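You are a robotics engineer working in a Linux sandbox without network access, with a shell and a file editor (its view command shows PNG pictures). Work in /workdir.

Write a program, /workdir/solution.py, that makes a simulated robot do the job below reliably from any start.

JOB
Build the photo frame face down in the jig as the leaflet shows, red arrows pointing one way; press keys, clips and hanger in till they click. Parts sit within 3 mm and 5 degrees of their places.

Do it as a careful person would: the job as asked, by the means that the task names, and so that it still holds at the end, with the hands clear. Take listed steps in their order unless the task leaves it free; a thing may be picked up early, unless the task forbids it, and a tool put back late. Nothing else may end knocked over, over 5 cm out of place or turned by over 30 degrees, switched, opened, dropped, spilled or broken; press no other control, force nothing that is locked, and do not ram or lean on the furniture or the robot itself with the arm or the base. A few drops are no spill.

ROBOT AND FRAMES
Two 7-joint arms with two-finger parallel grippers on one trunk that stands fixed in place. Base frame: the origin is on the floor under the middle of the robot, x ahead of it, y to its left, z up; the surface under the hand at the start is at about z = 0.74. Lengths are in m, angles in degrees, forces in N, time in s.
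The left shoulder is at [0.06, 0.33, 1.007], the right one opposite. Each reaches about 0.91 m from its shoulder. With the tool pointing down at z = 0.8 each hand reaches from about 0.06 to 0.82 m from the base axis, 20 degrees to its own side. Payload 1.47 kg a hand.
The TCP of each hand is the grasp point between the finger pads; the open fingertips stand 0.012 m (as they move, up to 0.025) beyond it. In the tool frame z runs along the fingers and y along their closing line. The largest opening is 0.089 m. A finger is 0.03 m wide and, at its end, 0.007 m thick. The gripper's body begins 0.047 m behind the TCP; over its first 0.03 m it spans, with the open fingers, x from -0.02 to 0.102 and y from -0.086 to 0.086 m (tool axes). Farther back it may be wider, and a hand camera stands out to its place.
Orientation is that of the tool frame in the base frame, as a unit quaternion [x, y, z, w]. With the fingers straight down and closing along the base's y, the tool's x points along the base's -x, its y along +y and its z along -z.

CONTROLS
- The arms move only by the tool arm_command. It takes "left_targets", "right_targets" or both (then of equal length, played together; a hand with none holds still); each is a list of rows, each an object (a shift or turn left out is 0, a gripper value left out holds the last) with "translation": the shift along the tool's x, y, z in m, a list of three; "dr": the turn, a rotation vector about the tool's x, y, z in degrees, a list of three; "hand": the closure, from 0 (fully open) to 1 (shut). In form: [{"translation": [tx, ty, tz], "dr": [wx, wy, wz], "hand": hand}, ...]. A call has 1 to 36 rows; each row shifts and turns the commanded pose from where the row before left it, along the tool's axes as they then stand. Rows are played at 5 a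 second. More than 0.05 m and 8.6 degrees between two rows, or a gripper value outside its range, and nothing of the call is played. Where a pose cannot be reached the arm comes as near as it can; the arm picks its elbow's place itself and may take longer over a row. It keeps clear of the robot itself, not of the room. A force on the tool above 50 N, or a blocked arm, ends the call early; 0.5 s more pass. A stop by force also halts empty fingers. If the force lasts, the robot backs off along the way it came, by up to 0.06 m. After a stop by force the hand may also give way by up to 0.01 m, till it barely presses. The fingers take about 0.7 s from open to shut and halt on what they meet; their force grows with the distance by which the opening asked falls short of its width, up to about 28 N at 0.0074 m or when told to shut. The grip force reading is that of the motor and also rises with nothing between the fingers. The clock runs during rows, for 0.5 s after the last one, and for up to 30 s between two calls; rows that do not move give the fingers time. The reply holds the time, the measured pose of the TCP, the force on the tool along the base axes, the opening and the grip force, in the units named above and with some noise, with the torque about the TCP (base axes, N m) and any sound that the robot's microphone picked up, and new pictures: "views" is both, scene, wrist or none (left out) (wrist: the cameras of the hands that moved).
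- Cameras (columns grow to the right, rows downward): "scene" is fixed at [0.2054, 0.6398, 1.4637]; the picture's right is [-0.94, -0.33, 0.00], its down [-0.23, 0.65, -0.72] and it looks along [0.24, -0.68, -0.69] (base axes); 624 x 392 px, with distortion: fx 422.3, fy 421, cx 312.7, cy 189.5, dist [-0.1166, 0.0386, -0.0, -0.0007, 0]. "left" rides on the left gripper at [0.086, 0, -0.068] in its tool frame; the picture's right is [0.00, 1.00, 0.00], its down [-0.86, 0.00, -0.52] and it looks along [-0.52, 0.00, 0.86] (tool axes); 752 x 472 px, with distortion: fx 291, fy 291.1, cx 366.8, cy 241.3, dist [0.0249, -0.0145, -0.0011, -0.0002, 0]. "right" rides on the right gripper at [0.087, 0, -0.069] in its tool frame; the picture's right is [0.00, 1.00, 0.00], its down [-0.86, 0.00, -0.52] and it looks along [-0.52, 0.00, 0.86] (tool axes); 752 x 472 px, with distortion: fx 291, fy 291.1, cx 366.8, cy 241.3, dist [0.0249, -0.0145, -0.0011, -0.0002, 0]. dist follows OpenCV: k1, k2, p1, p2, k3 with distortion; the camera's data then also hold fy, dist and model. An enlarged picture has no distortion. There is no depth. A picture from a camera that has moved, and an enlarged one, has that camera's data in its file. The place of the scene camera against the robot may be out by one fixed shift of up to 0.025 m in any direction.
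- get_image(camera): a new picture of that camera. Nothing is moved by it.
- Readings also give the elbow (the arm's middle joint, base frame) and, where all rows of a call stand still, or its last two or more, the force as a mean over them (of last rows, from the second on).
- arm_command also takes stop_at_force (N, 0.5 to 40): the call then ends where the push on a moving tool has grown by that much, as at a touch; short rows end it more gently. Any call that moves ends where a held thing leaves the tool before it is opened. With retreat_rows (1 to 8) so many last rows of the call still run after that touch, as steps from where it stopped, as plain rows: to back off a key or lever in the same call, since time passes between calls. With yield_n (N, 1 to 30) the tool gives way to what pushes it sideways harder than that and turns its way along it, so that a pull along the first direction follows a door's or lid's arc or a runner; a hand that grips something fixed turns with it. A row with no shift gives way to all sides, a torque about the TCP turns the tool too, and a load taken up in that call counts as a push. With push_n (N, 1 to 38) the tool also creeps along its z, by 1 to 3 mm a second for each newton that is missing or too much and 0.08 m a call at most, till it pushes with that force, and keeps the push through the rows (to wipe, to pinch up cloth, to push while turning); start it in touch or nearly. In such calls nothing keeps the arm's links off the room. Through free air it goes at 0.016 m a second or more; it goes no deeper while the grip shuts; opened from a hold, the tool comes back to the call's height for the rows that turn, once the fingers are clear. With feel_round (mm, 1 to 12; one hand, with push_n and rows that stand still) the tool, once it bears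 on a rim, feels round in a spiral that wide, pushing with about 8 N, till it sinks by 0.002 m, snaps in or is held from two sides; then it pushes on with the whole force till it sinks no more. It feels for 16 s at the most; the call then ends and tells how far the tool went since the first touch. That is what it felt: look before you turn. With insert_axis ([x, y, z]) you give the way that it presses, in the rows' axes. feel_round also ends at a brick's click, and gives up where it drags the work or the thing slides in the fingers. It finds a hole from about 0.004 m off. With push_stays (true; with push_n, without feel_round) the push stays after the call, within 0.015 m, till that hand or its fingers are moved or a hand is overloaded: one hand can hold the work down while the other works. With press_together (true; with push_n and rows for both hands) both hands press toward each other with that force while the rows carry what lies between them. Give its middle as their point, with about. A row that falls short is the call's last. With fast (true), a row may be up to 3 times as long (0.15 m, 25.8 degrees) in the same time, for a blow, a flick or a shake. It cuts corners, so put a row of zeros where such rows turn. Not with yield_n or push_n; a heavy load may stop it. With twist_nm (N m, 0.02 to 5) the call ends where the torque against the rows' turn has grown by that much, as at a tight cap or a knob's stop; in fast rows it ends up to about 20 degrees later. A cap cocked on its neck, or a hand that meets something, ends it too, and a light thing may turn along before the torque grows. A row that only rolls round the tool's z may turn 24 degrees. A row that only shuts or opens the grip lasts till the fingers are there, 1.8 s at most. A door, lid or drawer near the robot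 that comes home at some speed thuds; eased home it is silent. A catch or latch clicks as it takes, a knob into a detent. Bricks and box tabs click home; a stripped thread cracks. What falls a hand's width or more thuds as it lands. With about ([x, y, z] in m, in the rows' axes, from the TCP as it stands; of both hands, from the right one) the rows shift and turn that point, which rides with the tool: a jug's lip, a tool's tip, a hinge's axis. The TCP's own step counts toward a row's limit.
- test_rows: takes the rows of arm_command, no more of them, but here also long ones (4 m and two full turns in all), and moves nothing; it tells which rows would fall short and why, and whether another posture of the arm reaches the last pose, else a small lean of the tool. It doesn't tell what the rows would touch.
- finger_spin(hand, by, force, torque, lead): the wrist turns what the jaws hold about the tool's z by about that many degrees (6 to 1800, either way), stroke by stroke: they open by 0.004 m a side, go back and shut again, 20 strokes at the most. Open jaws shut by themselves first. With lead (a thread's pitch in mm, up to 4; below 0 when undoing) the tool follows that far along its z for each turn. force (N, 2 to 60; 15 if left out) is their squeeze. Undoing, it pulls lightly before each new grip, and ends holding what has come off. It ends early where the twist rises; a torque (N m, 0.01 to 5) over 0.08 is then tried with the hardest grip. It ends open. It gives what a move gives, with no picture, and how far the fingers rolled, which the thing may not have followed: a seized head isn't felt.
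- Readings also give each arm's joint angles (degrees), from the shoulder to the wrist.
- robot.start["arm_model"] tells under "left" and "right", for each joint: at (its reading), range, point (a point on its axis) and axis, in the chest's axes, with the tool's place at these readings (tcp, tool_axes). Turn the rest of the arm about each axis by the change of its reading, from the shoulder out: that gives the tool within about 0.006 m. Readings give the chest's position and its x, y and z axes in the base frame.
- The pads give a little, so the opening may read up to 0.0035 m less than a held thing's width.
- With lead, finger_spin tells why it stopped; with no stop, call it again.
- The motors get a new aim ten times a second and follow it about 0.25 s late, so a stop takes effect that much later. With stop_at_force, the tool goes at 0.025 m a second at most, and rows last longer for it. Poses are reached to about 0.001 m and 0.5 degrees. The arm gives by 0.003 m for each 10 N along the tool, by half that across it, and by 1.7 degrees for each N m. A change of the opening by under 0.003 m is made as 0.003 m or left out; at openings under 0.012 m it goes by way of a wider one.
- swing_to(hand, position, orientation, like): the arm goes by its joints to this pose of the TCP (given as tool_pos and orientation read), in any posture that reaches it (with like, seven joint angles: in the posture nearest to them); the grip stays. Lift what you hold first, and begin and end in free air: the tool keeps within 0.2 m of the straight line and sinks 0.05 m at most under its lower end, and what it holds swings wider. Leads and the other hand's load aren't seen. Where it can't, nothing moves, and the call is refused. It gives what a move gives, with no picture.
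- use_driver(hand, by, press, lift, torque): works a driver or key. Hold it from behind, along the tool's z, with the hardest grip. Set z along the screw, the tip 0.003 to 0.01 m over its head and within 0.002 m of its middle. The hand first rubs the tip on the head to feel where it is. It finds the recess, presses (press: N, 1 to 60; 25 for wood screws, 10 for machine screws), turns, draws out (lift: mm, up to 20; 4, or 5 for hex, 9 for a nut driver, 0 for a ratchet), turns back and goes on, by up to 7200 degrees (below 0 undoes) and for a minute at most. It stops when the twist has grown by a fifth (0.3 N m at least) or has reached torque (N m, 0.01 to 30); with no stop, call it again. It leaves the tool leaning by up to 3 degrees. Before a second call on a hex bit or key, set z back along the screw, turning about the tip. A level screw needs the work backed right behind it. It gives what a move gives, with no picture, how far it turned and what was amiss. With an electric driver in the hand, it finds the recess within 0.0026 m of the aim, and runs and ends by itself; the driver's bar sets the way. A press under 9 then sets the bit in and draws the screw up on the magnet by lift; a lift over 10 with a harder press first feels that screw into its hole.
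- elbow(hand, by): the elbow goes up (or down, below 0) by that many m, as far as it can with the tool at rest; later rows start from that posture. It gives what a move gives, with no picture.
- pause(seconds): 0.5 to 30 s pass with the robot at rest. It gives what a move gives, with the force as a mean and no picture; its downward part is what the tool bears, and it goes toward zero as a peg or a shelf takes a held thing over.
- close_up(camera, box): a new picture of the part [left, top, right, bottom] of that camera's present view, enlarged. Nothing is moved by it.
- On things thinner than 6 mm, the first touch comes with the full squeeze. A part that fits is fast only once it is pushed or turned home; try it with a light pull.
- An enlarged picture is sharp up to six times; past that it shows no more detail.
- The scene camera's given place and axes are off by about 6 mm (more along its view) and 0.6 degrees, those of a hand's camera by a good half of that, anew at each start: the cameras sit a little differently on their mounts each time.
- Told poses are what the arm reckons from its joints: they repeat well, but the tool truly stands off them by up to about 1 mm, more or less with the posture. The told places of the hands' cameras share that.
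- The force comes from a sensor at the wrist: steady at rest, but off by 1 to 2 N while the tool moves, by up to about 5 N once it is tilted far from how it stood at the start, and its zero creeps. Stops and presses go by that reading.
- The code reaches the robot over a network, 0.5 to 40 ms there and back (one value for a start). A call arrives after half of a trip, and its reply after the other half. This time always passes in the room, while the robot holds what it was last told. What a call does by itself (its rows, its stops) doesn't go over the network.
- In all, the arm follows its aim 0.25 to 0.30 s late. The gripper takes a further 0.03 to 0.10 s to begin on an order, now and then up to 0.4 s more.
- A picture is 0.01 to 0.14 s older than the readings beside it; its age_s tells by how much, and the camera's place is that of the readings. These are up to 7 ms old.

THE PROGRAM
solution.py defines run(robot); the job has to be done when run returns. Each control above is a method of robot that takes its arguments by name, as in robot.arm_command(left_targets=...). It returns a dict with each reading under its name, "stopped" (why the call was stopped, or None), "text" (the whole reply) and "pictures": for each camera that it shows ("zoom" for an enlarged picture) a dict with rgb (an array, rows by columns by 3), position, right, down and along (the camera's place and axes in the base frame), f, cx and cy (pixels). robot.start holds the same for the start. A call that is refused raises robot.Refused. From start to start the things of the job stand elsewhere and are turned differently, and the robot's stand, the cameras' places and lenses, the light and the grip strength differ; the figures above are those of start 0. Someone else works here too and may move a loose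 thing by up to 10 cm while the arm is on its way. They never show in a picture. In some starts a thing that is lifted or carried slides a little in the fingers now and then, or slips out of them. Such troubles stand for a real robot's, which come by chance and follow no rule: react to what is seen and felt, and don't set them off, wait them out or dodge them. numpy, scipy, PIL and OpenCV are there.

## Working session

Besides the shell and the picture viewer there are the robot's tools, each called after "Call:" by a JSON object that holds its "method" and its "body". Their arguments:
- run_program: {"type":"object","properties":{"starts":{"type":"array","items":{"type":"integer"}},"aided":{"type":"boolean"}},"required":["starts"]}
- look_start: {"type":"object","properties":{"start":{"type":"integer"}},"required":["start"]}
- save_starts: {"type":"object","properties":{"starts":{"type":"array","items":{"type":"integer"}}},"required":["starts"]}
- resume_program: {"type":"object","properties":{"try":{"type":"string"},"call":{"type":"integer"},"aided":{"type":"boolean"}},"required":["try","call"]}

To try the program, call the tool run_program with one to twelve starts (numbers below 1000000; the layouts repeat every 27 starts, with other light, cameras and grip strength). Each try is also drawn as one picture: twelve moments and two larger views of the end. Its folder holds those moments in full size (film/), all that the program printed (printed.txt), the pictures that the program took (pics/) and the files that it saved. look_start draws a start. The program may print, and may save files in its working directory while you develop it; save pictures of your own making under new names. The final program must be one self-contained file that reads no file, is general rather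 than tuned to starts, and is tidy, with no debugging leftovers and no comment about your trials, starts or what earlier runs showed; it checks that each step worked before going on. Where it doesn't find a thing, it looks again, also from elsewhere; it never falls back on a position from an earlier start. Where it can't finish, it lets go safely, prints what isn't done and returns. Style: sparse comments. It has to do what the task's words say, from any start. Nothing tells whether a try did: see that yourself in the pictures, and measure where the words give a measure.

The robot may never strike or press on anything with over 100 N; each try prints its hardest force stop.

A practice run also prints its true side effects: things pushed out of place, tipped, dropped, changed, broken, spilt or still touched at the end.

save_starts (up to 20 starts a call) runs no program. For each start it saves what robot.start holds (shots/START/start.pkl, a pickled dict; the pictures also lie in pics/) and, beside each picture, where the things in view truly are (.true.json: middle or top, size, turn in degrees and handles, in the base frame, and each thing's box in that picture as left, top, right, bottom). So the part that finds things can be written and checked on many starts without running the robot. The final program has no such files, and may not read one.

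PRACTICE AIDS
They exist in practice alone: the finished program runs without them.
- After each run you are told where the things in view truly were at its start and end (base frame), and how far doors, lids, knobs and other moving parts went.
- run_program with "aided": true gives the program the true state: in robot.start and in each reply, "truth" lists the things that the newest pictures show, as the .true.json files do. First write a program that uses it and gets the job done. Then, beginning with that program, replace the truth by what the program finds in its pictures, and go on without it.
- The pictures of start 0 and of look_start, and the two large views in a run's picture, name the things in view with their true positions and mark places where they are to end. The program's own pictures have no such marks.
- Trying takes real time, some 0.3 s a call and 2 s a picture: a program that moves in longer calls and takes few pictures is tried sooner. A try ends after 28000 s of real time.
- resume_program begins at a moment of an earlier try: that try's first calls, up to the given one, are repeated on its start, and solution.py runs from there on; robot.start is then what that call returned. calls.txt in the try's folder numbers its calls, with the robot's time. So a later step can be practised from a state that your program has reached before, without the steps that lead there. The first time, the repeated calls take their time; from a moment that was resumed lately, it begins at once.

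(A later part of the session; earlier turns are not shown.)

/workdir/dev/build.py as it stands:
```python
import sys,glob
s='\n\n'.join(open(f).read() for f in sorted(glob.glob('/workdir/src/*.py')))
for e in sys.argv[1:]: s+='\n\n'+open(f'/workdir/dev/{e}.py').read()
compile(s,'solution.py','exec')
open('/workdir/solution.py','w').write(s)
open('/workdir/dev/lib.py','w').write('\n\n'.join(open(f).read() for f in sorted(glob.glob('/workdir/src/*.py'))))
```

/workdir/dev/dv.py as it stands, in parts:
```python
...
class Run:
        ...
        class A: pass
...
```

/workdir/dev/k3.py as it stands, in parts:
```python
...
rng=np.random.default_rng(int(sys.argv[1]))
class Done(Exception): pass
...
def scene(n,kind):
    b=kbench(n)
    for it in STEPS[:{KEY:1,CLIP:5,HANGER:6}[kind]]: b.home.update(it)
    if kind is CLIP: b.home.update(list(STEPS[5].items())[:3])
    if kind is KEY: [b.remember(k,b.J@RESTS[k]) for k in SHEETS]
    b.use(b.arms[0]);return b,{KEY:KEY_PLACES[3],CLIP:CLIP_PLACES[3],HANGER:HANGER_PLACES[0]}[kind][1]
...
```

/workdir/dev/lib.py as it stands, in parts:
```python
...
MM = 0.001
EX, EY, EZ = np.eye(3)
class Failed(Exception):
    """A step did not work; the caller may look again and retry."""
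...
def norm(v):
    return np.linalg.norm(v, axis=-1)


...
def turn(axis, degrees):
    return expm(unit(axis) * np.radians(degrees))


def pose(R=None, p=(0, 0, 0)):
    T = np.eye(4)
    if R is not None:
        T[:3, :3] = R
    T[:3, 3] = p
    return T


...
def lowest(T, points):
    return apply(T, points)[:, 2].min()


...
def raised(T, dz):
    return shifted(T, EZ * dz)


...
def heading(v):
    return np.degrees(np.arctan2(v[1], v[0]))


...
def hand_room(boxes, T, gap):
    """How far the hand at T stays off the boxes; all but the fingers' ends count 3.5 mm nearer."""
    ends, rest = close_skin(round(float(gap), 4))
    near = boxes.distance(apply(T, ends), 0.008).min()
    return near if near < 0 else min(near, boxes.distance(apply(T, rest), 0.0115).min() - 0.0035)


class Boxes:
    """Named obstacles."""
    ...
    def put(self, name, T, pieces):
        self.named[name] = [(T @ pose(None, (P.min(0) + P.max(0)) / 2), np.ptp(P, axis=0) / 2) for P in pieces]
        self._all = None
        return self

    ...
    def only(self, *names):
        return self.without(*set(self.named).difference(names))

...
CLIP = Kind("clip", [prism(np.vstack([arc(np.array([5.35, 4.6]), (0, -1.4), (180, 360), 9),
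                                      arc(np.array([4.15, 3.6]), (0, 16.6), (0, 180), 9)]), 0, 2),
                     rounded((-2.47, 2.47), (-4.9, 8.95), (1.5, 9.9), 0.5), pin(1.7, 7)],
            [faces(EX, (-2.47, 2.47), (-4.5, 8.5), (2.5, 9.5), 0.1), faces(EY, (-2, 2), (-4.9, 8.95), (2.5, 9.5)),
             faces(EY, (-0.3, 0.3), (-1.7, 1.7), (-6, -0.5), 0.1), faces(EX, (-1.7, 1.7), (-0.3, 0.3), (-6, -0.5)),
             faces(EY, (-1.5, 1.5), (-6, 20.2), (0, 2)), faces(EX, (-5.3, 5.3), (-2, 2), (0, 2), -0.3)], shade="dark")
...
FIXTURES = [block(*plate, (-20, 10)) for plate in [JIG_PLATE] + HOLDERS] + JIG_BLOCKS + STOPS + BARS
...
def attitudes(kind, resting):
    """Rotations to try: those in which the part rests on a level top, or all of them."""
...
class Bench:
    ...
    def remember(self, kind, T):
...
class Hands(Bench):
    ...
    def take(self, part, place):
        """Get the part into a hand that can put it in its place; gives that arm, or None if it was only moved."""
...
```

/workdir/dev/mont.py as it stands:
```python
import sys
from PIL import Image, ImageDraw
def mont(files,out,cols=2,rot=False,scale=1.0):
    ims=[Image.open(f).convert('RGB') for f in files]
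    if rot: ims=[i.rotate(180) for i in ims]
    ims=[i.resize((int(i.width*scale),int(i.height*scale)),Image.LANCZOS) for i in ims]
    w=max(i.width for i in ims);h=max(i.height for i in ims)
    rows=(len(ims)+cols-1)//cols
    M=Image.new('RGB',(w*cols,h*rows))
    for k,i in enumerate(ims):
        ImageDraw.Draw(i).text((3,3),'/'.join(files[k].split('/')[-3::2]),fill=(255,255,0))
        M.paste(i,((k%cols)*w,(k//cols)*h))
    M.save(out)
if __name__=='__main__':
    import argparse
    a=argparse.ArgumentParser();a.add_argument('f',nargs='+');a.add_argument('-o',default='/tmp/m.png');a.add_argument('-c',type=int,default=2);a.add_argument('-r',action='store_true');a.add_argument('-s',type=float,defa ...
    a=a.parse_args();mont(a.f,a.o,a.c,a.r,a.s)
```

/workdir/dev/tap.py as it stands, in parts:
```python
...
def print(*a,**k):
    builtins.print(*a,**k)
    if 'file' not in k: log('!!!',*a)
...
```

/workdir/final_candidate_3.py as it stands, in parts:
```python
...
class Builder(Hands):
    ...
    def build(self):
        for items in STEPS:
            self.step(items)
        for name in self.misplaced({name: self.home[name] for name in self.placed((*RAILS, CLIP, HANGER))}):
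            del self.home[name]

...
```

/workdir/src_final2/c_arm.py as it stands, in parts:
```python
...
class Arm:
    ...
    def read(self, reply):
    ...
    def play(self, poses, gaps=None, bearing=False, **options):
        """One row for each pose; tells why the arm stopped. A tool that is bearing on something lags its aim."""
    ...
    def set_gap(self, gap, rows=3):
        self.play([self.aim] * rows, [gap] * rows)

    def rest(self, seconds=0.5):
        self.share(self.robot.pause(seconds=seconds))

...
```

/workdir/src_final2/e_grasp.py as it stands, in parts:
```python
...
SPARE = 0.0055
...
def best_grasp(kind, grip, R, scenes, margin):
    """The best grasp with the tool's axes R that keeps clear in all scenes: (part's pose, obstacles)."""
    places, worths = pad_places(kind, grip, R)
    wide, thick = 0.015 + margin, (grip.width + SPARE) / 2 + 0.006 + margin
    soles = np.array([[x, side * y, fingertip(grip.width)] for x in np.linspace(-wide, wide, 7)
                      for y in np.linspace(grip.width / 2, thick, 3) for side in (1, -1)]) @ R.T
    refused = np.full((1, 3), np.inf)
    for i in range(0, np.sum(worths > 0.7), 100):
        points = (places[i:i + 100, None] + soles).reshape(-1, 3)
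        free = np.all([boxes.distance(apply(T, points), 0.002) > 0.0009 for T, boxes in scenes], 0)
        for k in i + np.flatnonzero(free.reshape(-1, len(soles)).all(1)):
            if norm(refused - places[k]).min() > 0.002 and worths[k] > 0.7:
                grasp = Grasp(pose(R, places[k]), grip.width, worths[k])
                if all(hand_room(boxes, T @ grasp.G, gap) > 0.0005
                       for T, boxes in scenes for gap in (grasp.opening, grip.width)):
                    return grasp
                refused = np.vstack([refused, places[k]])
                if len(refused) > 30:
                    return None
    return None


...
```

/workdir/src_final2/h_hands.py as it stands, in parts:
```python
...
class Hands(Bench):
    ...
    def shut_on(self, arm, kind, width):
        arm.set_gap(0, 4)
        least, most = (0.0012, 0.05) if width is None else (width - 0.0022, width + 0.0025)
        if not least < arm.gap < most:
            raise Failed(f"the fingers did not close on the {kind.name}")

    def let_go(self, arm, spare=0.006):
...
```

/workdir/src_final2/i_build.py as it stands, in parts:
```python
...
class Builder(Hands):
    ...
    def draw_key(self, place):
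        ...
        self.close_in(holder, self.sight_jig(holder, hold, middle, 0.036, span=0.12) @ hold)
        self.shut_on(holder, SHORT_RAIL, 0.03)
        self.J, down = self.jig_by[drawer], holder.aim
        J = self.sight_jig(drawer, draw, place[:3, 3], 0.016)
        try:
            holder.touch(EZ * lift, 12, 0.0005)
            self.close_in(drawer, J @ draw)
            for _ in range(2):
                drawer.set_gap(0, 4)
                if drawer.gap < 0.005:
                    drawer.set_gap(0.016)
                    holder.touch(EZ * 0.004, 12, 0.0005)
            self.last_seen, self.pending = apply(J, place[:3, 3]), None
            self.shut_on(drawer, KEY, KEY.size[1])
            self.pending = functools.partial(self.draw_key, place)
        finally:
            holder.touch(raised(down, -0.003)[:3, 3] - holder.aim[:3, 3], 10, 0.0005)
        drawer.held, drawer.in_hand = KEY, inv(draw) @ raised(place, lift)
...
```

View /tmp/m.png

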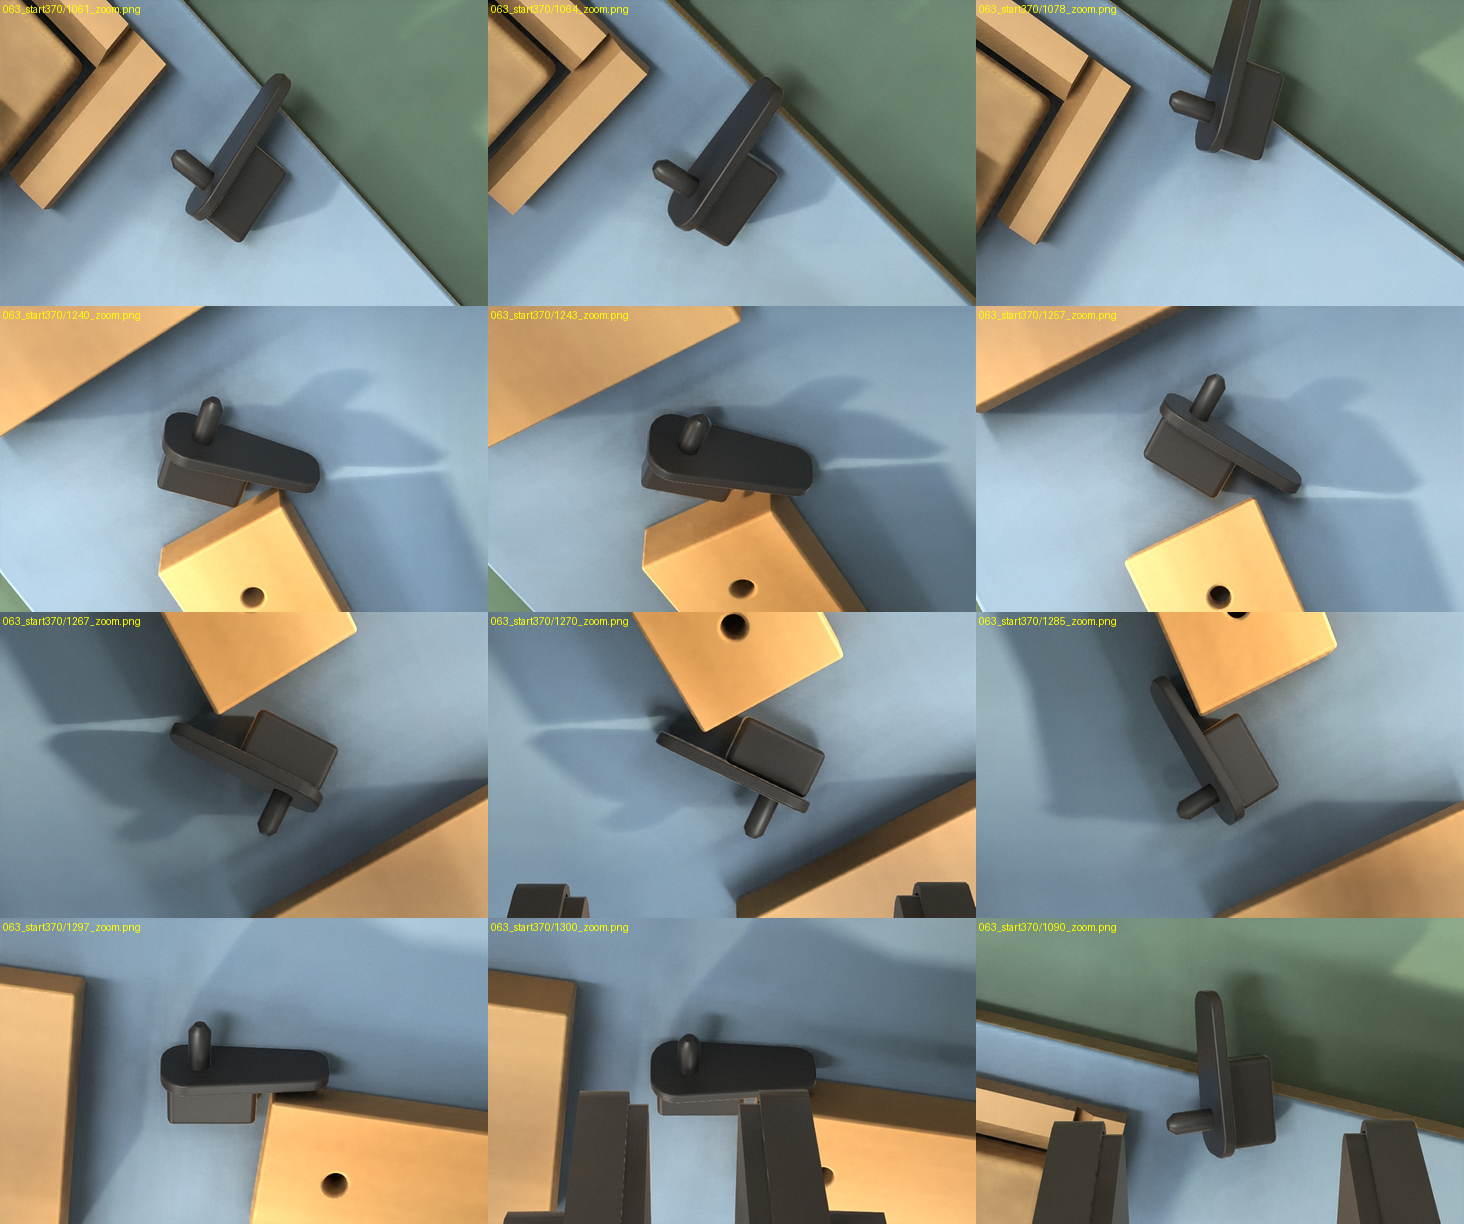

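```bash
cd /workdir
cp -r src src_final3
cat > solution.py <<'EOF'
def brief(o, tag):
    print(tag, o.get("time"), o["right_tool_pos"], o["right_orientation"], o["right_wrist_force"], o["right_wrist_torque"], o["right_finger_gap"], o["right_grasp_force"], o.get("stopped"))
def run(robot):
    print(robot.start["text"])
    robot.get_image(camera="right")
    robot.close_up(camera="right", box=[286, 180, 446, 280])
    o = robot.arm_command(right_targets=[{"hand": 1.0}] * 4)
    print(o["text"])
    robot.close_up(camera="right", box=[286, 180, 446, 280])
    brief(robot.pause(seconds=1), "after")
EOF
```

```text
(no output)
```

Call:
{"method": "resume_program", "body": {"try": "063_start370", "call": 1173}}

```text
start 370: the program ran to its end; ended at 2129 s after 5 calls; force stops 0; side effects: photo board is still touched; picture: runs/064_start370/film.png
truly, at the start (base frame, m): short frame rail middle [0.655, 0.255, 0.759], turned 0.0 degrees; long frame rail middle [0.655, 0.183, 0.759], turned 0.0 degrees; short frame rail middle [0.655, 0.327, 0.759], turned 0.0 degrees; long frame rail middle [0.655, 0.399, 0.759], turned 0.0 degrees; small glass pane middle [0.73, -0.197, 0.775], turned 0.0 degrees; mounted photo middle [0.6, -0.197, 0.775], turned 0.0 degrees; photo back middle [0.67, -0.352, 0.776], turned -90.0 degrees; bow tie key middle [0.478, 0.071, 0.755], turned 38.0 degrees; back clip middle [0.785, -0.105, 0.754], turned -67.0 degrees; bow tie key middle [0.694, 0.444, 0.755], turned 55.0 degrees; back clip middle [0.514, -0.324, 0.754], turned -123.0 degrees; bow tie key middle [0.451, 0.429, 0.745], turned -70.0 degrees; back clip middle [0.581, -0.372, 0.754], turned -20.0 degrees; bow tie key middle [0.539, 0.46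, 0.746], turned -168.0 degrees; back clip middle [0.678, -0.293, 0.754], turned -111.0 degrees; toothed brass hanger middle [0.495, -0.4, 0.753], turned 119.0 degrees
truly, at the end (base frame, m): short frame rail middle [0.734, 0.019, 0.768], turned -90.0 degrees; long frame rail middle [0.645, -0.046, 0.768], turned -180.0 degrees; short frame rail middle [0.555, 0.019, 0.768], turned 90.0 degrees; long frame rail middle [0.644, 0.083, 0.768], turned 0.0 degrees; small glass pane middle [0.644, 0.02, 0.771], turned 90.0 degrees; mounted photo middle [0.643, 0.018, 0.773], turned -90.0 degrees; photo back middle [0.645, 0.018, 0.776], turned -90.0 degrees; bow tie key middle [0.737, -0.048, 0.772], turned 91.0 degrees; back clip middle [0.512, 0.189, 0.754], turned -69.0 degrees; bow tie key middle [0.736, 0.086, 0.772], turned 1.0 degrees; back clip middle [0.605, -0.303, 0.754], turned -137.0 degrees; bow tie key middle [0.62, 0.029, 0.764], turned 26.0 degrees; back clip middle [0.581, -0.372, 0.754], turned -20.0 degrees; bow tie key middle [0.544, 0.083, 0.784], turned -92.0 degrees; back clip middle [0.678, -0.293, 0.754], turned -111.0 degrees; toothed brass hanger middle [0.495, -0.4, 0.753], turned 119.0 degrees
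time: 2126.2
left_tool_pos: [0.3003, 0.4982, 1.0191]
left_orientation: [0.866, -0.5, 0.0, 0.0]
left_wrist_force: [-0.5, 0.1, -0.6]
left_wrist_torque: [0.01, -0.09, -0.01]
left_finger_gap: 0.01
left_grasp_force: 0.1
left_joint angles: [-14.9, -38.5, -15.4, 140.5, -9.8, 77.1, -84.8]
left_elbow: [-0.0821, 0.3069, 1.268]
right_tool_pos: [0.5155, -0.323, 0.779]
right_orientation: [0.863, 0.497, -0.074, 0.044]
right_wrist_force: [0.4, 0.1, 0.3]
right_wrist_torque: [-0.08, 0.06, 0.03]
right_finger_gap: 0.0318
right_grasp_force: 0.0
right_joint angles: [-1.9, 18.9, 5.8, 126.2, -15.4, 41.5, -44.2]
right_elbow: [0.2043, -0.33, 1.267]
right joints allow a turn about the tool's z of: [270.0, -160.0]
chest position: [0.0001, 0.0001, 1.0069]
chest axes: [[1.0, 0.0, 0.0], [0.0, 1.0, 0.0], [0.0, 0.0, 1.0]]
time: 2127.8
left_tool_pos: [0.3003, 0.4982, 1.0191]
left_orientation: [0.866, -0.5, 0.0, 0.0]
left_wrist_force: [-0.6, 0.1, -0.7]
left_mean force: [-0.54, 0.1, -0.73]
left_wrist_torque: [0.01, -0.09, -0.01]
left_finger_gap: 0.01
left_grasp_force: 0.0
left_joint angles: [-14.9, -38.5, -15.4, 140.5, -9.8, 77.1, -84.8]
left_elbow: [-0.0821, 0.3069, 1.268]
right_tool_pos: [0.515, -0.3233, 0.7791]
right_orientation: [0.862, 0.499, -0.074, 0.044]
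right_wrist_force: [0.4, 0.6, 0.5]
right_mean force: [0.72, 0.47, 0.31]
right_wrist_torque: [0.02, 0.23, 0.17]
right_finger_gap: 0.0278
right_grasp_force: 27.9
right_joint angles: [-2.0, 18.8, 5.8, 126.4, -15.5, 41.4, -44.3]
right_elbow: [0.2041, -0.3299, 1.268]
right joints allow a turn about the tool's z of: [270.0, -160.0]
chest position: [0.0001, 0.0001, 1.0069]
chest axes: [[1.0, 0.0, 0.0], [0.0, 1.0, 0.0], [0.0, 0.0, 1.0]]
after 2129.4 [0.5151, -0.3232, 0.7791] [0.862, 0.5, -0.074, 0.044] [0.3, 0.9, 0.4] [0.03, 0.24, 0.2] 0.0278 27.9 None
```

```bash
cd /workdir && cp final_candidate_3.py solution.py && ls runs/064_start370/pics | tail -8; P=runs/064_start370/pics; F=$(ls $P/*.png | sort -V | tail -3); python3 dev/mont.py -o /tmp/m.png -c 2 -s 1 $F
cat > dev/t.py <<'EOF'
from lib import *
T=pose(Rotation.from_quat([0.863,0.497,-0.074,0.044]).as_matrix(),[0.5155,-0.323,0.779])
for J in (pose(None,[0.645,0.018,0.7485]),pose(None,[0.6445,0.0185,0.7485]),pose(None,[0.6445,0.019,0.7485])):
    b=Boxes().put('f',J,FIXTURES)
    print([ (g,round(hand_room(b,T,g*MM)*1000,1)) for g in (31.8,27.8,26.2,24,22,18,10,0)])
EOF
cd dev && python3 t.py
```

```text
1243_right.json
1243_right.png
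1244_zoom.json
1244_zoom.png
1246_zoom.json
1246_zoom.png
[(31.8, np.float64(-0.2)), (27.8, np.float64(-0.5)), (26.2, np.float64(-1.1)), (24, np.float64(-1.1)), (22, np.float64(-1.2)), (18, np.float64(-1.6)), (10, np.float64(-2.6)), (0, np.float64(-2.0))]
[(31.8, np.float64(0.3)), (27.8, np.float64(-1.0)), (26.2, np.float64(-1.1)), (24, np.float64(-1.1)), (22, np.float64(-1.4)), (18, np.float64(-1.6)), (10, np.float64(-2.2)), (0, np.float64(-2.0))]
[(31.8, np.float64(0.6)), (27.8, np.float64(-1.0)), (26.2, np.float64(-1.1)), (24, np.float64(-1.4)), (22, np.float64(-1.6)), (18, np.float64(-1.6)), (10, np.float64(-2.2)), (0, np.float64(-2.0))]
```

View /tmp/m.png

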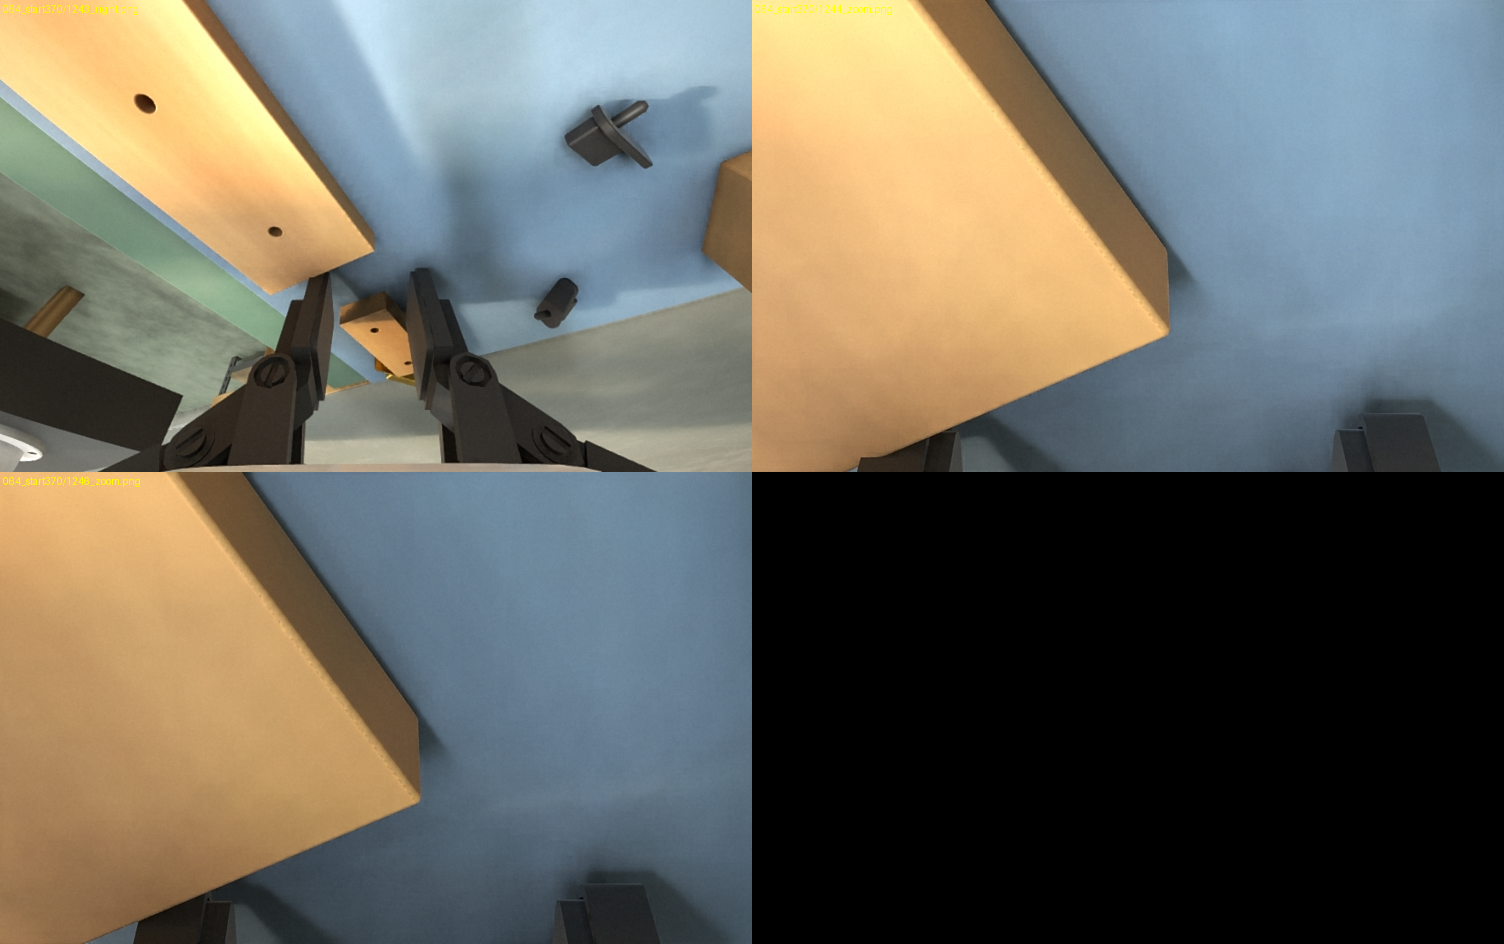

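```bash
cd /workdir && cat dev/ed.py && cat dev/k3.py && nproc
python3 - <<'EOF'
import re
p='/workdir/src/c_arm.py';s=open(p).read()
old='''    def rest(self, seconds=0.5):
'''
new='''    def squeeze(self, gap):
        """Close by short steps, so that a finger which meets something fixed has gathered no speed."""
        gaps = np.linspace(self.gap, gap, 1 + max(1, int((self.gap - gap) / 0.0032)))[1:]
        self.play([self.aim] * (len(gaps) + 2), [*gaps, gap, gap])

    def rest(self, seconds=0.5):
'''
assert s.count(old)==1;open(p,'w').write(s.replace(old,new))
p='/workdir/src/h_hands.py';s=open(p).read()
old='''        arm.set_gap(0, 4)
        least, most = (0.0012, 0.05) if width is None else (width - 0.0022, width + 0.0025)
        if not least < arm.gap < most:
            raise Failed(f"the fingers did not close on the {kind.name}")
'''
new='''        """Close just so far as gives the full grip; shut only once the part is felt between the pads."""
        least, most = (0.0012, 0.05) if width is None else (width - 0.0022, width + 0.0025)
        arm.squeeze(least - 0.0053 if least > 0.009 else 0)
        if least < arm.gap < most:
            arm.set_gap(0, 2)
        if not least < arm.gap < most:
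            raise Failed(f"the fingers did not close on the {kind.name}")
'''
assert s.count(old)==1;open(p,'w').write(s.replace(old,new))
p='/workdir/src/i_build.py';s=open(p).read()
old="                drawer.set_gap(0, 4)\n"
assert s.count(old)==1;open(p,'w').write(s.replace(old,"                drawer.squeeze(0)\n"))
EOF
cat > solution.py <<'EOF'
import numpy as np
def run(robot):
    t = [robot.start["time"]]
    def go(tag, rows):
        o = robot.arm_command(right_targets=rows)
        print(tag, "dt %.1f" % (o["time"] - t[0]), o["right_tool_pos"], o["right_wrist_force"], o["right_finger_gap"], o["right_grasp_force"], o["stopped"])
        t[0] = o["time"]
        return o["right_finger_gap"]
    def hand(g):
        return {"hand": float(np.clip(1 - g / 0.0889, 0, 1))}
    def squeeze(now, gap):
        gaps = np.linspace(now, gap, 1 + max(1, int((now - gap) / 0.0032)))[1:]
        return go("squeeze %d" % len(gaps), [hand(g) for g in [*gaps, gap, gap]])
    g = squeeze(0.0318, 0.0187)
    g = go("open", [hand(0.0318)] * 3)
    go("up", [{"translation": [0, 0, -0.015]}] * 3)
    g = squeeze(g, 0.0187)
    g = squeeze(g, 0.0)
    g = go("open", [hand(0.0213)] * 3)
    g = squeeze(g, 0.0083)
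    g = go("open", [hand(0.0152)] * 3)
    g = squeeze(g, 0.0)
    g = go("open", [hand(0.0104)] * 3)
    g = squeeze(g, 0.0)
    g = go("open", [hand(0.0318)] * 3)
    for a in (0.0285, 0.0252, 0.022, 0.0187, 0.0154, 0.012, 0.0087, 0.0054):
        go("step %.4f" % a, [hand(a)])
EOF
```

```text
def path(f): return '/workdir/'+(f if '.' in f else f'src/{f}.py')
def sub(f,a,b,n=1):
    f=path(f);s=open(f).read();assert a in s,(f,a);open(f,'w').write(s.replace(a,b) if n==0 else s.replace(a,b,n))
def cut(f,a,b,new):
    f=path(f);s=open(f).read();i=s.index(a);j=s.index(b,i);open(f,'w').write(s[:i]+new+s[j:])
from dv import *
import time
rng=np.random.default_rng(int(sys.argv[1]))
class Done(Exception): pass
def pick(s,part,g,rough=False): raise Done('move' if rough else 'ok')
Hands.pick=pick
def scene(n,kind):
    b=kbench(n)
    for it in STEPS[:{KEY:1,CLIP:5,HANGER:6}[kind]]: b.home.update(it)
    if kind is CLIP: b.home.update(list(STEPS[5].items())[:3])
    if kind is KEY: [b.remember(k,b.J@RESTS[k]) for k in SHEETS]
    b.use(b.arms[0]);return b,{KEY:KEY_PLACES[3],CLIP:CLIP_PLACES[3],HANGER:HANGER_PLACES[0]}[kind][1]
def drop(b,kind):
    while True:
        A=attitudes(kind,True);R=A[rng.integers(len(A))]
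        if kind is CLIP and R[2,2]>.9: R=R@turn(EX,-20)
        P=apply(b.J,[rng.uniform(-.21,.15),rng.uniform(-.05 if kind is KEY else -.33,.3 if kind is KEY else .15),0])
        Q=b.landing(P+np.outer(FALL,EZ));T=pose(R,Q-R@kind.middle);top=Q[2]-.005;top-=b.room.distance(np.array([[*Q[:2],top]]))[0]
        T=raised(T,top-lowest(T,kind.skin)+.0001);pts=apply(T,kind.skin)
        if b.room.distance(pts).min()>-.0003: return T,b.room.distance(pts[pts[:,2]>top+.003]).min()
if __name__=='__main__':
  t0=time.time();N={};bad=[]
  while time.time()-t0<480:
    kind=(KEY,CLIP,CLIP,HANGER)[rng.integers(4)];n=int(rng.integers(27));b,place=scene(n,kind);k=0
    while True:
        T,_=drop(b,kind);k+=1
        ring=apply(T,kind.skin[::20])[:,None]+arc(.012)@np.eye(2,3)
        if b.room.distance(ring.reshape(-1,3)).min()<-.001: break
    t=time.time()
    try: b.take(b.remember(kind,T),place);r='?'
    except Done as e: r=str(e)
    except Failed as e: r='NONE';bad.append((n,kind.name,T));print(n,kind.name,(apply(inv(b.J)@T,kind.middle)*1000).round(),T[2,:3],'%.0f'%heading(T[:,1]),'%.0fs'%(time.time()-t))
    N[kind.name,r]=N.get((kind.name,r),0)+1;N[kind.name,'all']=N.get((kind.name,'all'),0)+k
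  print(sorted(N.items()));pickle.dump(bad,open(f'/tmp/bad{sys.argv[1]}.pkl','wb'))
2
```

Call:
{"method": "resume_program", "body": {"try": "063_start370", "call": 1173}}

```text
start 370: the program ran to its end; ended at 2155 s after 20 calls; force stops 0; side effects: none; picture: runs/065_start370/film.png
truly, at the start (base frame, m): short frame rail middle [0.655, 0.255, 0.759], turned 0.0 degrees; long frame rail middle [0.655, 0.183, 0.759], turned 0.0 degrees; short frame rail middle [0.655, 0.327, 0.759], turned 0.0 degrees; long frame rail middle [0.655, 0.399, 0.759], turned 0.0 degrees; small glass pane middle [0.73, -0.197, 0.775], turned 0.0 degrees; mounted photo middle [0.6, -0.197, 0.775], turned 0.0 degrees; photo back middle [0.67, -0.352, 0.776], turned -90.0 degrees; bow tie key middle [0.478, 0.071, 0.755], turned 38.0 degrees; back clip middle [0.785, -0.105, 0.754], turned -67.0 degrees; bow tie key middle [0.694, 0.444, 0.755], turned 55.0 degrees; back clip middle [0.514, -0.324, 0.754], turned -123.0 degrees; bow tie key middle [0.451, 0.429, 0.745], turned -70.0 degrees; back clip middle [0.581, -0.372, 0.754], turned -20.0 degrees; bow tie key middle [0.539, 0.46, 0.746], turned -168.0 degrees; back clip middle [0.678, -0.293, 0.754], turned -111.0 degrees; toothed brass hanger middle [0.495, -0.4, 0.753], turned 119.0 degrees
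truly, at the end (base frame, m): short frame rail middle [0.734, 0.019, 0.768], turned -90.0 degrees; long frame rail middle [0.645, -0.046, 0.768], turned -180.0 degrees; long frame rail middle [0.644, 0.083, 0.768], turned 0.0 degrees; photo back middle [0.645, 0.018, 0.776], turned -90.0 degrees; back clip middle [0.606, -0.303, 0.754], turned -137.0 degrees; back clip middle [0.581, -0.372, 0.754], turned -20.0 degrees; back clip middle [0.678, -0.293, 0.754], turned -111.0 degrees; toothed brass hanger middle [0.495, -0.4, 0.753], turned 119.0 degrees; keepsake button middle [0.483, 0.538, 0.75], turned -90.0 degrees; peg holder middle [0.483, 0.598, 0.744], turned -90.0 degrees; photo frame job board middle [0.63, 0.018, 0.757], turned -90.0 degrees; keepsake plate middle [0.483, 0.638, 0.75], turned -90.0 degrees; joining jig middle [0.645, 0.019, 0.76], turned -90.0 degrees
squeeze 4 dt 2.0 [0.5151, -0.3234, 0.7792] [0.7, 0.5, 0.3] 0.0278 27.6 None
open dt 1.4 [0.5152, -0.3234, 0.7792] [0.7, 0.2, 0.1] 0.0314 0.0 None
up dt 1.2 [0.5195, -0.3165, 0.8242] [0.7, -0.1, 0.2] 0.0314 0.0 None
squeeze 3 dt 1.7 [0.5187, -0.3166, 0.8241] [0.6, 0.2, 0.4] 0.0185 0.0 None
squeeze 5 dt 2.0 [0.5188, -0.3166, 0.8241] [0.6, 0.2, 0.5] 0.0 22.6 None
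open dt 1.6 [0.5188, -0.3166, 0.8241] [0.6, 0.3, 0.3] 0.0207 0.0 None
squeeze 3 dt 1.9 [0.5188, -0.3166, 0.8241] [0.7, 0.1, 0.3] 0.0078 0.0 None
open dt 1.4 [0.5188, -0.3166, 0.8241] [0.6, 0.1, 0.5] 0.0148 0.3 None
squeeze 4 dt 2.0 [0.5188, -0.3166, 0.8241] [0.6, 0.1, 0.4] 0.0 22.4 None
open dt 1.3 [0.5188, -0.3166, 0.8241] [0.7, 0.1, 0.4] 0.01 0.0 None
squeeze 3 dt 1.8 [0.5188, -0.3166, 0.8241] [0.7, 0.2, 0.3] 0.0 22.7 None
open dt 1.6 [0.5187, -0.3166, 0.8241] [0.6, 0.1, 0.4] 0.0318 0.1 None
step 0.0285 dt 1.3 [0.5188, -0.3166, 0.8241] [0.6, 0.3, 0.4] 0.0289 0.0 None
step 0.0252 dt 0.7 [0.5188, -0.3166, 0.8241] [0.7, 0.2, 0.3] 0.0248 0.0 None
step 0.0220 dt 1.3 [0.5188, -0.3166, 0.8241] [0.6, 0.2, 0.4] 0.0218 0.1 None
step 0.0187 dt 0.8 [0.5188, -0.3166, 0.8241] [0.5, 0.1, 0.3] 0.0189 0.2 None
step 0.0154 dt 1.3 [0.5188, -0.3166, 0.8241] [0.5, 0.0, 0.3] 0.0148 0.0 None
step 0.0120 dt 1.3 [0.5188, -0.3166, 0.8241] [0.5, -0.1, 0.3] 0.0118 0.0 None
step 0.0087 dt 1.3 [0.5188, -0.3166, 0.8241] [0.7, 0.1, 0.5] 0.0081 0.0 None
step 0.0054 dt 1.3 [0.5188, -0.3166, 0.8241] [0.5, 0.3, 0.3] 0.0059 0.0 None
```

```bash
cd /workdir && python3 dev/build.py && cat > dev/t.py <<'EOF'
from k3 import *
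def pick(s,part,g,rough=False):
    T=part.T@g.G;fx=s.room.only('fixtures')
    print(g.arm.name,'rough' if rough else '','w %.1f worth %.2f'%(g.width*1000,g.worth),(T[:3,3]*1000).round(1),'head %.0f lean %.0f'%(heading(T[:,0]),np.degrees(np.arccos(-T[2,2]))),[round(float(hand_room(fx,T,max(g.width+d*MM,0)))*1000,1) for d in (5.5,0,-2.5,-5,-7.5)])
    raise Done('ok')
Hands.pick=pick
for dx,dy,da in ((0,0,0),(.7,0,0),(-.7,0,0),(0,.7,0),(0,-.7,0),(0,0,4),(0,0,-4)):
    b,place=scene(19,CLIP)
    z=turn(EZ,-123+da)@turn(EY,106)@EZ;y=turn(EZ,-33+da)@EX
    R=min([turn(EZ,a)@A for A in attitudes(CLIP,True) for a in range(0,360,1) if -0.5<A[2,2]<-0.1],key=lambda R:norm(R[:,2]-z)+norm(R[:,1]-y))
    T=pose(R,np.array([.514+dx*MM,-.324+dy*MM,.754])-R@CLIP.middle);T=raised(T,b.J[2,3]-lowest(T,CLIP.skin))
    t=time.time()
    try: b.take(b.remember(CLIP,T),place)
    except Done as e: print('   %.1fs'%(time.time()-t))
    except Failed as e: print(e)
EOF
cd dev && echo BEFORE && python3 t.py 0
cd /workdir && python3 - <<'EOF'
p='/workdir/src/e_grasp.py';s=open(p).read()
old='''    refused = np.full((1, 3), np.inf)
'''
new='''    refused = np.full((1, 3), np.inf)
    checks = [(T, boxes, gap) for T, boxes in scenes for gap in (grip.width + SPARE, grip.width)]
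    checks += [(T, boxes.only("fixtures"), max(grip.width - SPARE, 0)) for T, boxes in scenes[:1]]
'''
assert s.count(old)==1;s=s.replace(old,new)
old='''                if all(hand_room(boxes, T @ grasp.G, gap) > 0.0005
                       for T, boxes in scenes for gap in (grasp.opening, grip.width)):
'''
new='''                if all(hand_room(boxes, T @ grasp.G, gap) > 0.0005 for T, boxes, gap in checks):
'''
assert s.count(old)==1;s=s.replace(old,new)
open(p,'w').write(s)
EOF
python3 dev/build.py && cd dev && echo AFTER && python3 t.py 0; grep -n "grasps(" ../src/*.py
```

```text
BEFORE
right rough w 19.1 worth 0.58 [ 535.3 -322.5  774.7] head -0 lean 0 [2.2, 2.3, 2.3, 2.3, 2.3]
   3.4s
right rough w 19.1 worth 0.82 [ 535.  -322.5  774.7] head -0 lean 0 [2.0, 2.0, 2.0, 2.0, 2.0]
   3.4s
right rough w 19.1 worth 0.58 [ 534.6 -322.5  774.7] head -0 lean 0 [1.6, 1.6, 1.6, 1.6, 1.6]
   3.5s
right rough w 19.1 worth 0.58 [ 535.3 -321.8  774.7] head -0 lean 0 [1.5, 2.3, 2.3, 2.3, 2.3]
   3.4s
right rough w 19.1 worth 0.58 [ 535.3 -323.2  774.7] head -0 lean 0 [2.3, 2.3, 2.3, 2.3, 2.3]
   3.5s
right rough w 19.1 worth 0.80 [ 535.2 -322.7  774.7] head -0 lean 0 [2.2, 2.2, 2.2, 2.2, 2.2]
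   3.2s
right rough w 19.5 worth 0.72 [ 534.4 -322.6  774.7] head -0 lean 0 [1.4, 1.4, 1.4, 1.4, 1.4]
   3.3s
AFTER
right rough w 19.1 worth 0.58 [ 535.3 -322.5  774.7] head -0 lean 0 [2.2, 2.3, 2.3, 2.3, 2.3]
   3.3s
right rough w 19.1 worth 0.82 [ 535.  -322.5  774.7] head -0 lean 0 [2.0, 2.0, 2.0, 2.0, 2.0]
   3.4s
right rough w 19.1 worth 0.58 [ 534.6 -322.5  774.7] head -0 lean 0 [1.6, 1.6, 1.6, 1.6, 1.6]
   3.2s
right rough w 19.1 worth 0.58 [ 535.3 -321.8  774.7] head -0 lean 0 [1.5, 2.3, 2.3, 2.3, 2.3]
   3.0s
right rough w 19.1 worth 0.58 [ 535.3 -323.2  774.7] head -0 lean 0 [2.3, 2.3, 2.3, 2.3, 2.3]
   3.3s
right rough w 19.1 worth 0.80 [ 535.2 -322.7  774.7] head -0 lean 0 [2.2, 2.2, 2.2, 2.2, 2.2]
   3.0s
right rough w 19.5 worth 0.72 [ 534.4 -322.6  774.7] head -0 lean 0 [1.4, 1.4, 1.4, 1.4, 1.4]
   3.1s
../src/e_grasp.py:62:def grasps(arms, kind, grips, down, scenes, margin=0.0015):
../src/h_hands.py:240:                            for g in grasps(self.arms, kind, grips, -EZ, [(T, others), (goal, others)], margin)])
../src/h_hands.py:246:                           for g in grasps(self.arms, KEY, KEY.grips[1:], unit(-T[2, :3] - 0.8 * EZ), [(T, others)])
../src/h_hands.py:249:    def handover_grasps(self, part, place):
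../src/h_hands.py:257:            for take in grasps([giver.other], kind, kind.passing[1], -EZ, [(goal, others)])[:4]:
../src/h_hands.py:262:                    gives = grasps([giver], kind, kind.passing[0], -T[2, :3], [(T, crowded)])
../src/h_hands.py:281:        plan = part.T[2, 2] < (0.9 if kind in SMALL else 0.45) and self.handover_grasps(part, place)
../src/h_hands.py:287:            for grasp in grasps(self.arms, kind, grips, -part.T[2, :3], scenes)[:1]:
```

```bash
cd /workdir && cat > dev/t.py <<'EOF'
from k3 import *
def pick(s,part,g,rough=False):
    T=part.T@g.G;fx=s.room.only('fixtures')
    print(g.arm.name,'rough' if rough else 'plan ','w %.1f worth %.2f'%(g.width*1000,g.worth),(T[:3,3]*1000).round(1),'head %.0f lean %.0f'%(heading(T[:,0]),np.degrees(np.arccos(-T[2,2]))),[round(float(hand_room(fx,T,max(g.width+d*MM,0)))*1000,1) for d in (5.5,0,-2.5,-5,-7.5)])
    raise Done('ok')
Hands.pick=pick
A=[A for A in attitudes(CLIP,True) if -0.5<A[2,2]<-0.1]
for i in range(14):
    b,place=scene(19,CLIP);dx,dy,da=rng.normal(size=3)*[1.3,1.3,3]+[0,1,2]
    if i==0: print(b.J[:3,3],len(A))
    z=turn(EZ,-123+da)@turn(EY,106)@EZ;y=turn(EZ,-33+da)@EX
    R=min([turn(EZ,a)@R for R in A for a in range(0,360,1)],key=lambda R:norm(R[:,2]-z)+norm(R[:,1]-y))
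    T=pose(R,np.array([.514+dx*MM,-.324+dy*MM,.754])-R@CLIP.middle);T=raised(T,b.J[2,3]-lowest(T,CLIP.skin))
    print('%.1f %.1f %.1f'%(dx,dy,da),end=' ')
    try: b.take(b.remember(CLIP,T),place)
    except Done as e: pass
    except Failed as e: print(e)
EOF
mkdir -p /tmp/old && cp dev/*.py /tmp/old/ && cat $(ls src_final3/*.py) > /tmp/old/lib.py && (cd /tmp/old && python3 t.py 0 > /tmp/before.txt 2>&1 &) ; cd dev && python3 t.py 0 > /tmp/after.txt; sleep 8; echo BEFORE; cat /tmp/before.txt; echo AFTER; cat /tmp/after.txt; head -5 dv.py
```

```text
BEFORE
[0.65 0.02 0.75] 72
0.2 0.8 3.9 right rough w 19.1 worth 0.80 [ 535.3 -321.9  774.7] head -0 lean 0 [1.6, 2.3, 2.3, 2.3, 2.3]
0.1 0.3 3.1 right rough w 3.4 worth 0.13 [ 513.2 -315.3  781. ] head -122 lean 30 [0.5, 1.1, 1.5, 1.7, 1.7]
1.7 2.2 -0.1 right rough w 26.8 worth 0.37 [ 515.3 -321.7  781.8] head 75 lean 10 [1.3, 1.1, 0.9, 0.6, 0.5]
-1.6 0.2 2.1 right rough w 3.4 worth 0.13 [ 511.5 -315.4  781. ] head -123 lean 30 [0.5, 1.1, 1.5, 1.7, 1.7]
-3.0 0.7 -1.7 right rough w 26.2 worth 0.34 [ 509.5 -319.   781.1] head -90 lean 10 [0.8, 0.7, 0.6, 0.6, 0.6]
-1.0 0.3 1.1 right rough w 19.1 worth 0.52 [ 535.3 -322.3  774.7] head -0 lean 0 [2.0, 2.3, 2.3, 2.3, 2.3]
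0.5 2.4 1.6 right rough w 26.7 worth 0.34 [ 514.2 -321.7  781.8] head 75 lean 10 [1.3, 1.1, 0.9, 0.6, 0.5]
1.8 0.1 3.1 right rough w 19.1 worth 0.86 [ 535.  -322.5  774.7] head -0 lean 0 [2.0, 2.0, 2.0, 2.0, 2.0]
1.2 1.1 -0.2 right rough w 26.8 worth 0.37 [ 514.7 -322.8  781.8] head 75 lean 10 [1.1, 0.7, 0.6, 0.5, 0.5]
-1.2 0.4 2.7 right rough w 19.1 worth 0.56 [ 535.  -322.3  774.7] head -0 lean 0 [2.0, 2.0, 2.0, 2.0, 2.0]
-1.3 0.7 1.5 right rough w 19.1 worth 0.55 [ 534.9 -321.9  774.7] head -0 lean 0 [1.6, 1.9, 1.9, 1.9, 1.9]
0.7 1.3 3.1 right rough w 26.6 worth 0.40 [ 513.5 -318.7  781.1] head -90 lean 10 [1.0, 0.7, 0.7, 0.6, 0.6]
-0.8 0.8 4.4 right rough w 19.1 worth 0.56 [ 535.3 -321.9  774.7] head -0 lean 0 [1.6, 2.3, 2.3, 2.3, 2.3]
1.9 -0.6 6.5 right rough w 19.1 worth 0.89 [ 535.  -323.5  774.7] head -0 lean 0 [2.0, 2.0, 2.0, 2.0, 2.0]
AFTER
[0.65 0.02 0.75] 72
0.2 0.8 3.9 right rough w 19.1 worth 0.80 [ 535.3 -321.9  774.7] head -0 lean 0 [1.6, 2.3, 2.3, 2.3, 2.3]
0.1 0.3 3.1 right rough w 3.4 worth 0.13 [ 513.2 -315.3  781. ] head -122 lean 30 [0.5, 1.1, 1.5, 1.7, 1.7]
1.7 2.2 -0.1 right rough w 26.8 worth 0.37 [ 515.3 -321.7  781.8] head 75 lean 10 [1.3, 1.1, 0.9, 0.6, 0.5]
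-1.6 0.2 2.1 right rough w 3.4 worth 0.13 [ 511.5 -315.4  781. ] head -123 lean 30 [0.5, 1.1, 1.5, 1.7, 1.7]
-3.0 0.7 -1.7 right rough w 26.2 worth 0.34 [ 509.5 -319.   781.1] head -90 lean 10 [0.8, 0.7, 0.6, 0.6, 0.6]
-1.0 0.3 1.1 right rough w 19.1 worth 0.52 [ 535.3 -322.3  774.7] head -0 lean 0 [2.0, 2.3, 2.3, 2.3, 2.3]
0.5 2.4 1.6 right rough w 26.7 worth 0.34 [ 514.2 -321.7  781.8] head 75 lean 10 [1.3, 1.1, 0.9, 0.6, 0.5]
1.8 0.1 3.1 right rough w 19.1 worth 0.86 [ 535.  -322.5  774.7] head -0 lean 0 [2.0, 2.0, 2.0, 2.0, 2.0]
1.2 1.1 -0.2 right rough w 26.8 worth 0.37 [ 514.7 -322.8  781.8] head 75 lean 10 [1.1, 0.7, 0.6, 0.5, 0.5]
-1.2 0.4 2.7 right rough w 19.1 worth 0.56 [ 535.  -322.3  774.7] head -0 lean 0 [2.0, 2.0, 2.0, 2.0, 2.0]
-1.3 0.7 1.5 right rough w 19.1 worth 0.55 [ 534.9 -321.9  774.7] head -0 lean 0 [1.6, 1.9, 1.9, 1.9, 1.9]
0.7 1.3 3.1 right rough w 26.6 worth 0.40 [ 513.5 -318.7  781.1] head -90 lean 10 [1.0, 0.7, 0.7, 0.6, 0.6]
-0.8 0.8 4.4 right rough w 19.1 worth 0.56 [ 535.3 -321.9  774.7] head -0 lean 0 [1.6, 2.3, 2.3, 2.3, 2.3]
1.9 -0.6 6.5 right rough w 19.1 worth 0.89 [ 535.  -323.5  774.7] head -0 lean 0 [2.0, 2.0, 2.0, 2.0, 2.0]
import sys,pickle;sys.path.insert(0,'/workdir/dev')
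from lib import *
from scipy.optimize import least_squares
np.set_printoptions(precision=2,suppress=True,linewidth=200)
def mk(d):
```

```bash
cd /workdir && sed -i "s#sys.path.insert(0,'/workdir/dev')#sys.path.insert(0,'/tmp/old')#" /tmp/old/dv.py && rm -rf /tmp/old/__pycache__ && export OMP_NUM_THREADS=1 OPENBLAS_NUM_THREADS=1 && sed -i 's/<480/<300/' dev/k3.py && (cd dev && python3 k3.py 7 > /tmp/k3_new.txt 2>&1 &) ; cd /tmp/old && python3 t.py 0; cd /workdir/dev && sed -i 's/<300/<230/' k3.py && python3 k3.py 8; sleep 25; cat /tmp/k3_new.txt
```

```text
[0.65 0.02 0.75] 72
0.2 0.8 3.9 right rough w 19.1 worth 0.80 [ 535.3 -321.9  774.7] head -0 lean 0 [1.6, 2.3, 2.3, 2.3, 2.3]
0.1 0.3 3.1 right rough w 3.4 worth 0.13 [ 513.2 -315.3  781. ] head -122 lean 30 [0.5, 1.1, 1.5, 1.7, 1.7]
1.7 2.2 -0.1 right rough w 26.8 worth 0.61 [ 515.7 -319.9  780.9] head 75 lean 10 [0.8, 0.5, 0.3, -0.0, -0.1]
-1.6 0.2 2.1 right rough w 3.4 worth 0.13 [ 511.5 -315.4  781. ] head -123 lean 30 [0.5, 1.1, 1.5, 1.7, 1.7]
-3.0 0.7 -1.7 right rough w 26.8 worth 0.38 [ 510.4 -323.   781.8] head 75 lean 10 [1.9, 0.6, 0.6, 0.5, 0.1]
-1.0 0.3 1.1 right rough w 19.1 worth 0.52 [ 535.3 -322.3  774.7] head -0 lean 0 [2.0, 2.3, 2.3, 2.3, 2.3]
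0.5 2.4 1.6 right rough w 26.7 worth 0.58 [ 514.7 -319.9  780.9] head 75 lean 10 [0.8, 0.5, 0.3, -0.0, -0.0]
1.8 0.1 3.1 right rough w 19.1 worth 0.86 [ 535.  -322.5  774.7] head -0 lean 0 [2.0, 2.0, 2.0, 2.0, 2.0]
1.2 1.1 -0.2 right rough w 26.2 worth 0.41 [ 514.2 -324.5  781.6] head 60 lean 10 [1.6, 1.0, 0.7, 0.2, -0.2]
-1.2 0.4 2.7 right rough w 19.1 worth 0.56 [ 535.  -322.3  774.7] head -0 lean 0 [2.0, 2.0, 2.0, 2.0, 2.0]
-1.3 0.7 1.5 right rough w 19.1 worth 0.55 [ 534.9 -321.9  774.7] head -0 lean 0 [1.6, 1.9, 1.9, 1.9, 1.9]
0.7 1.3 3.1 right rough w 26.6 worth 0.40 [ 513.5 -318.7  781.1] head -90 lean 10 [1.0, 0.7, 0.7, 0.6, 0.6]
-0.8 0.8 4.4 right rough w 19.1 worth 0.56 [ 535.3 -321.9  774.7] head -0 lean 0 [1.6, 2.3, 2.3, 2.3, 2.3]
1.9 -0.6 6.5 right rough w 19.1 worth 0.89 [ 535.  -323.5  774.7] head -0 lean 0 [2.0, 2.0, 2.0, 2.0, 2.0]
[(('clip', 'all'), 187), (('clip', 'move'), 12), (('clip', 'ok'), 30), (('hanger', 'all'), 73), (('hanger', 'move'), 6), (('hanger', 'ok'), 18), (('key', 'all'), 70), (('key', 'move'), 4), (('key', 'ok'), 15)]
[(('clip', 'all'), 199), (('clip', 'move'), 18), (('clip', 'ok'), 35), (('hanger', 'all'), 98), (('hanger', 'move'), 10), (('hanger', 'ok'), 18), (('key', 'all'), 145), (('key', 'move'), 4), (('key', 'ok'), 19)]
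```

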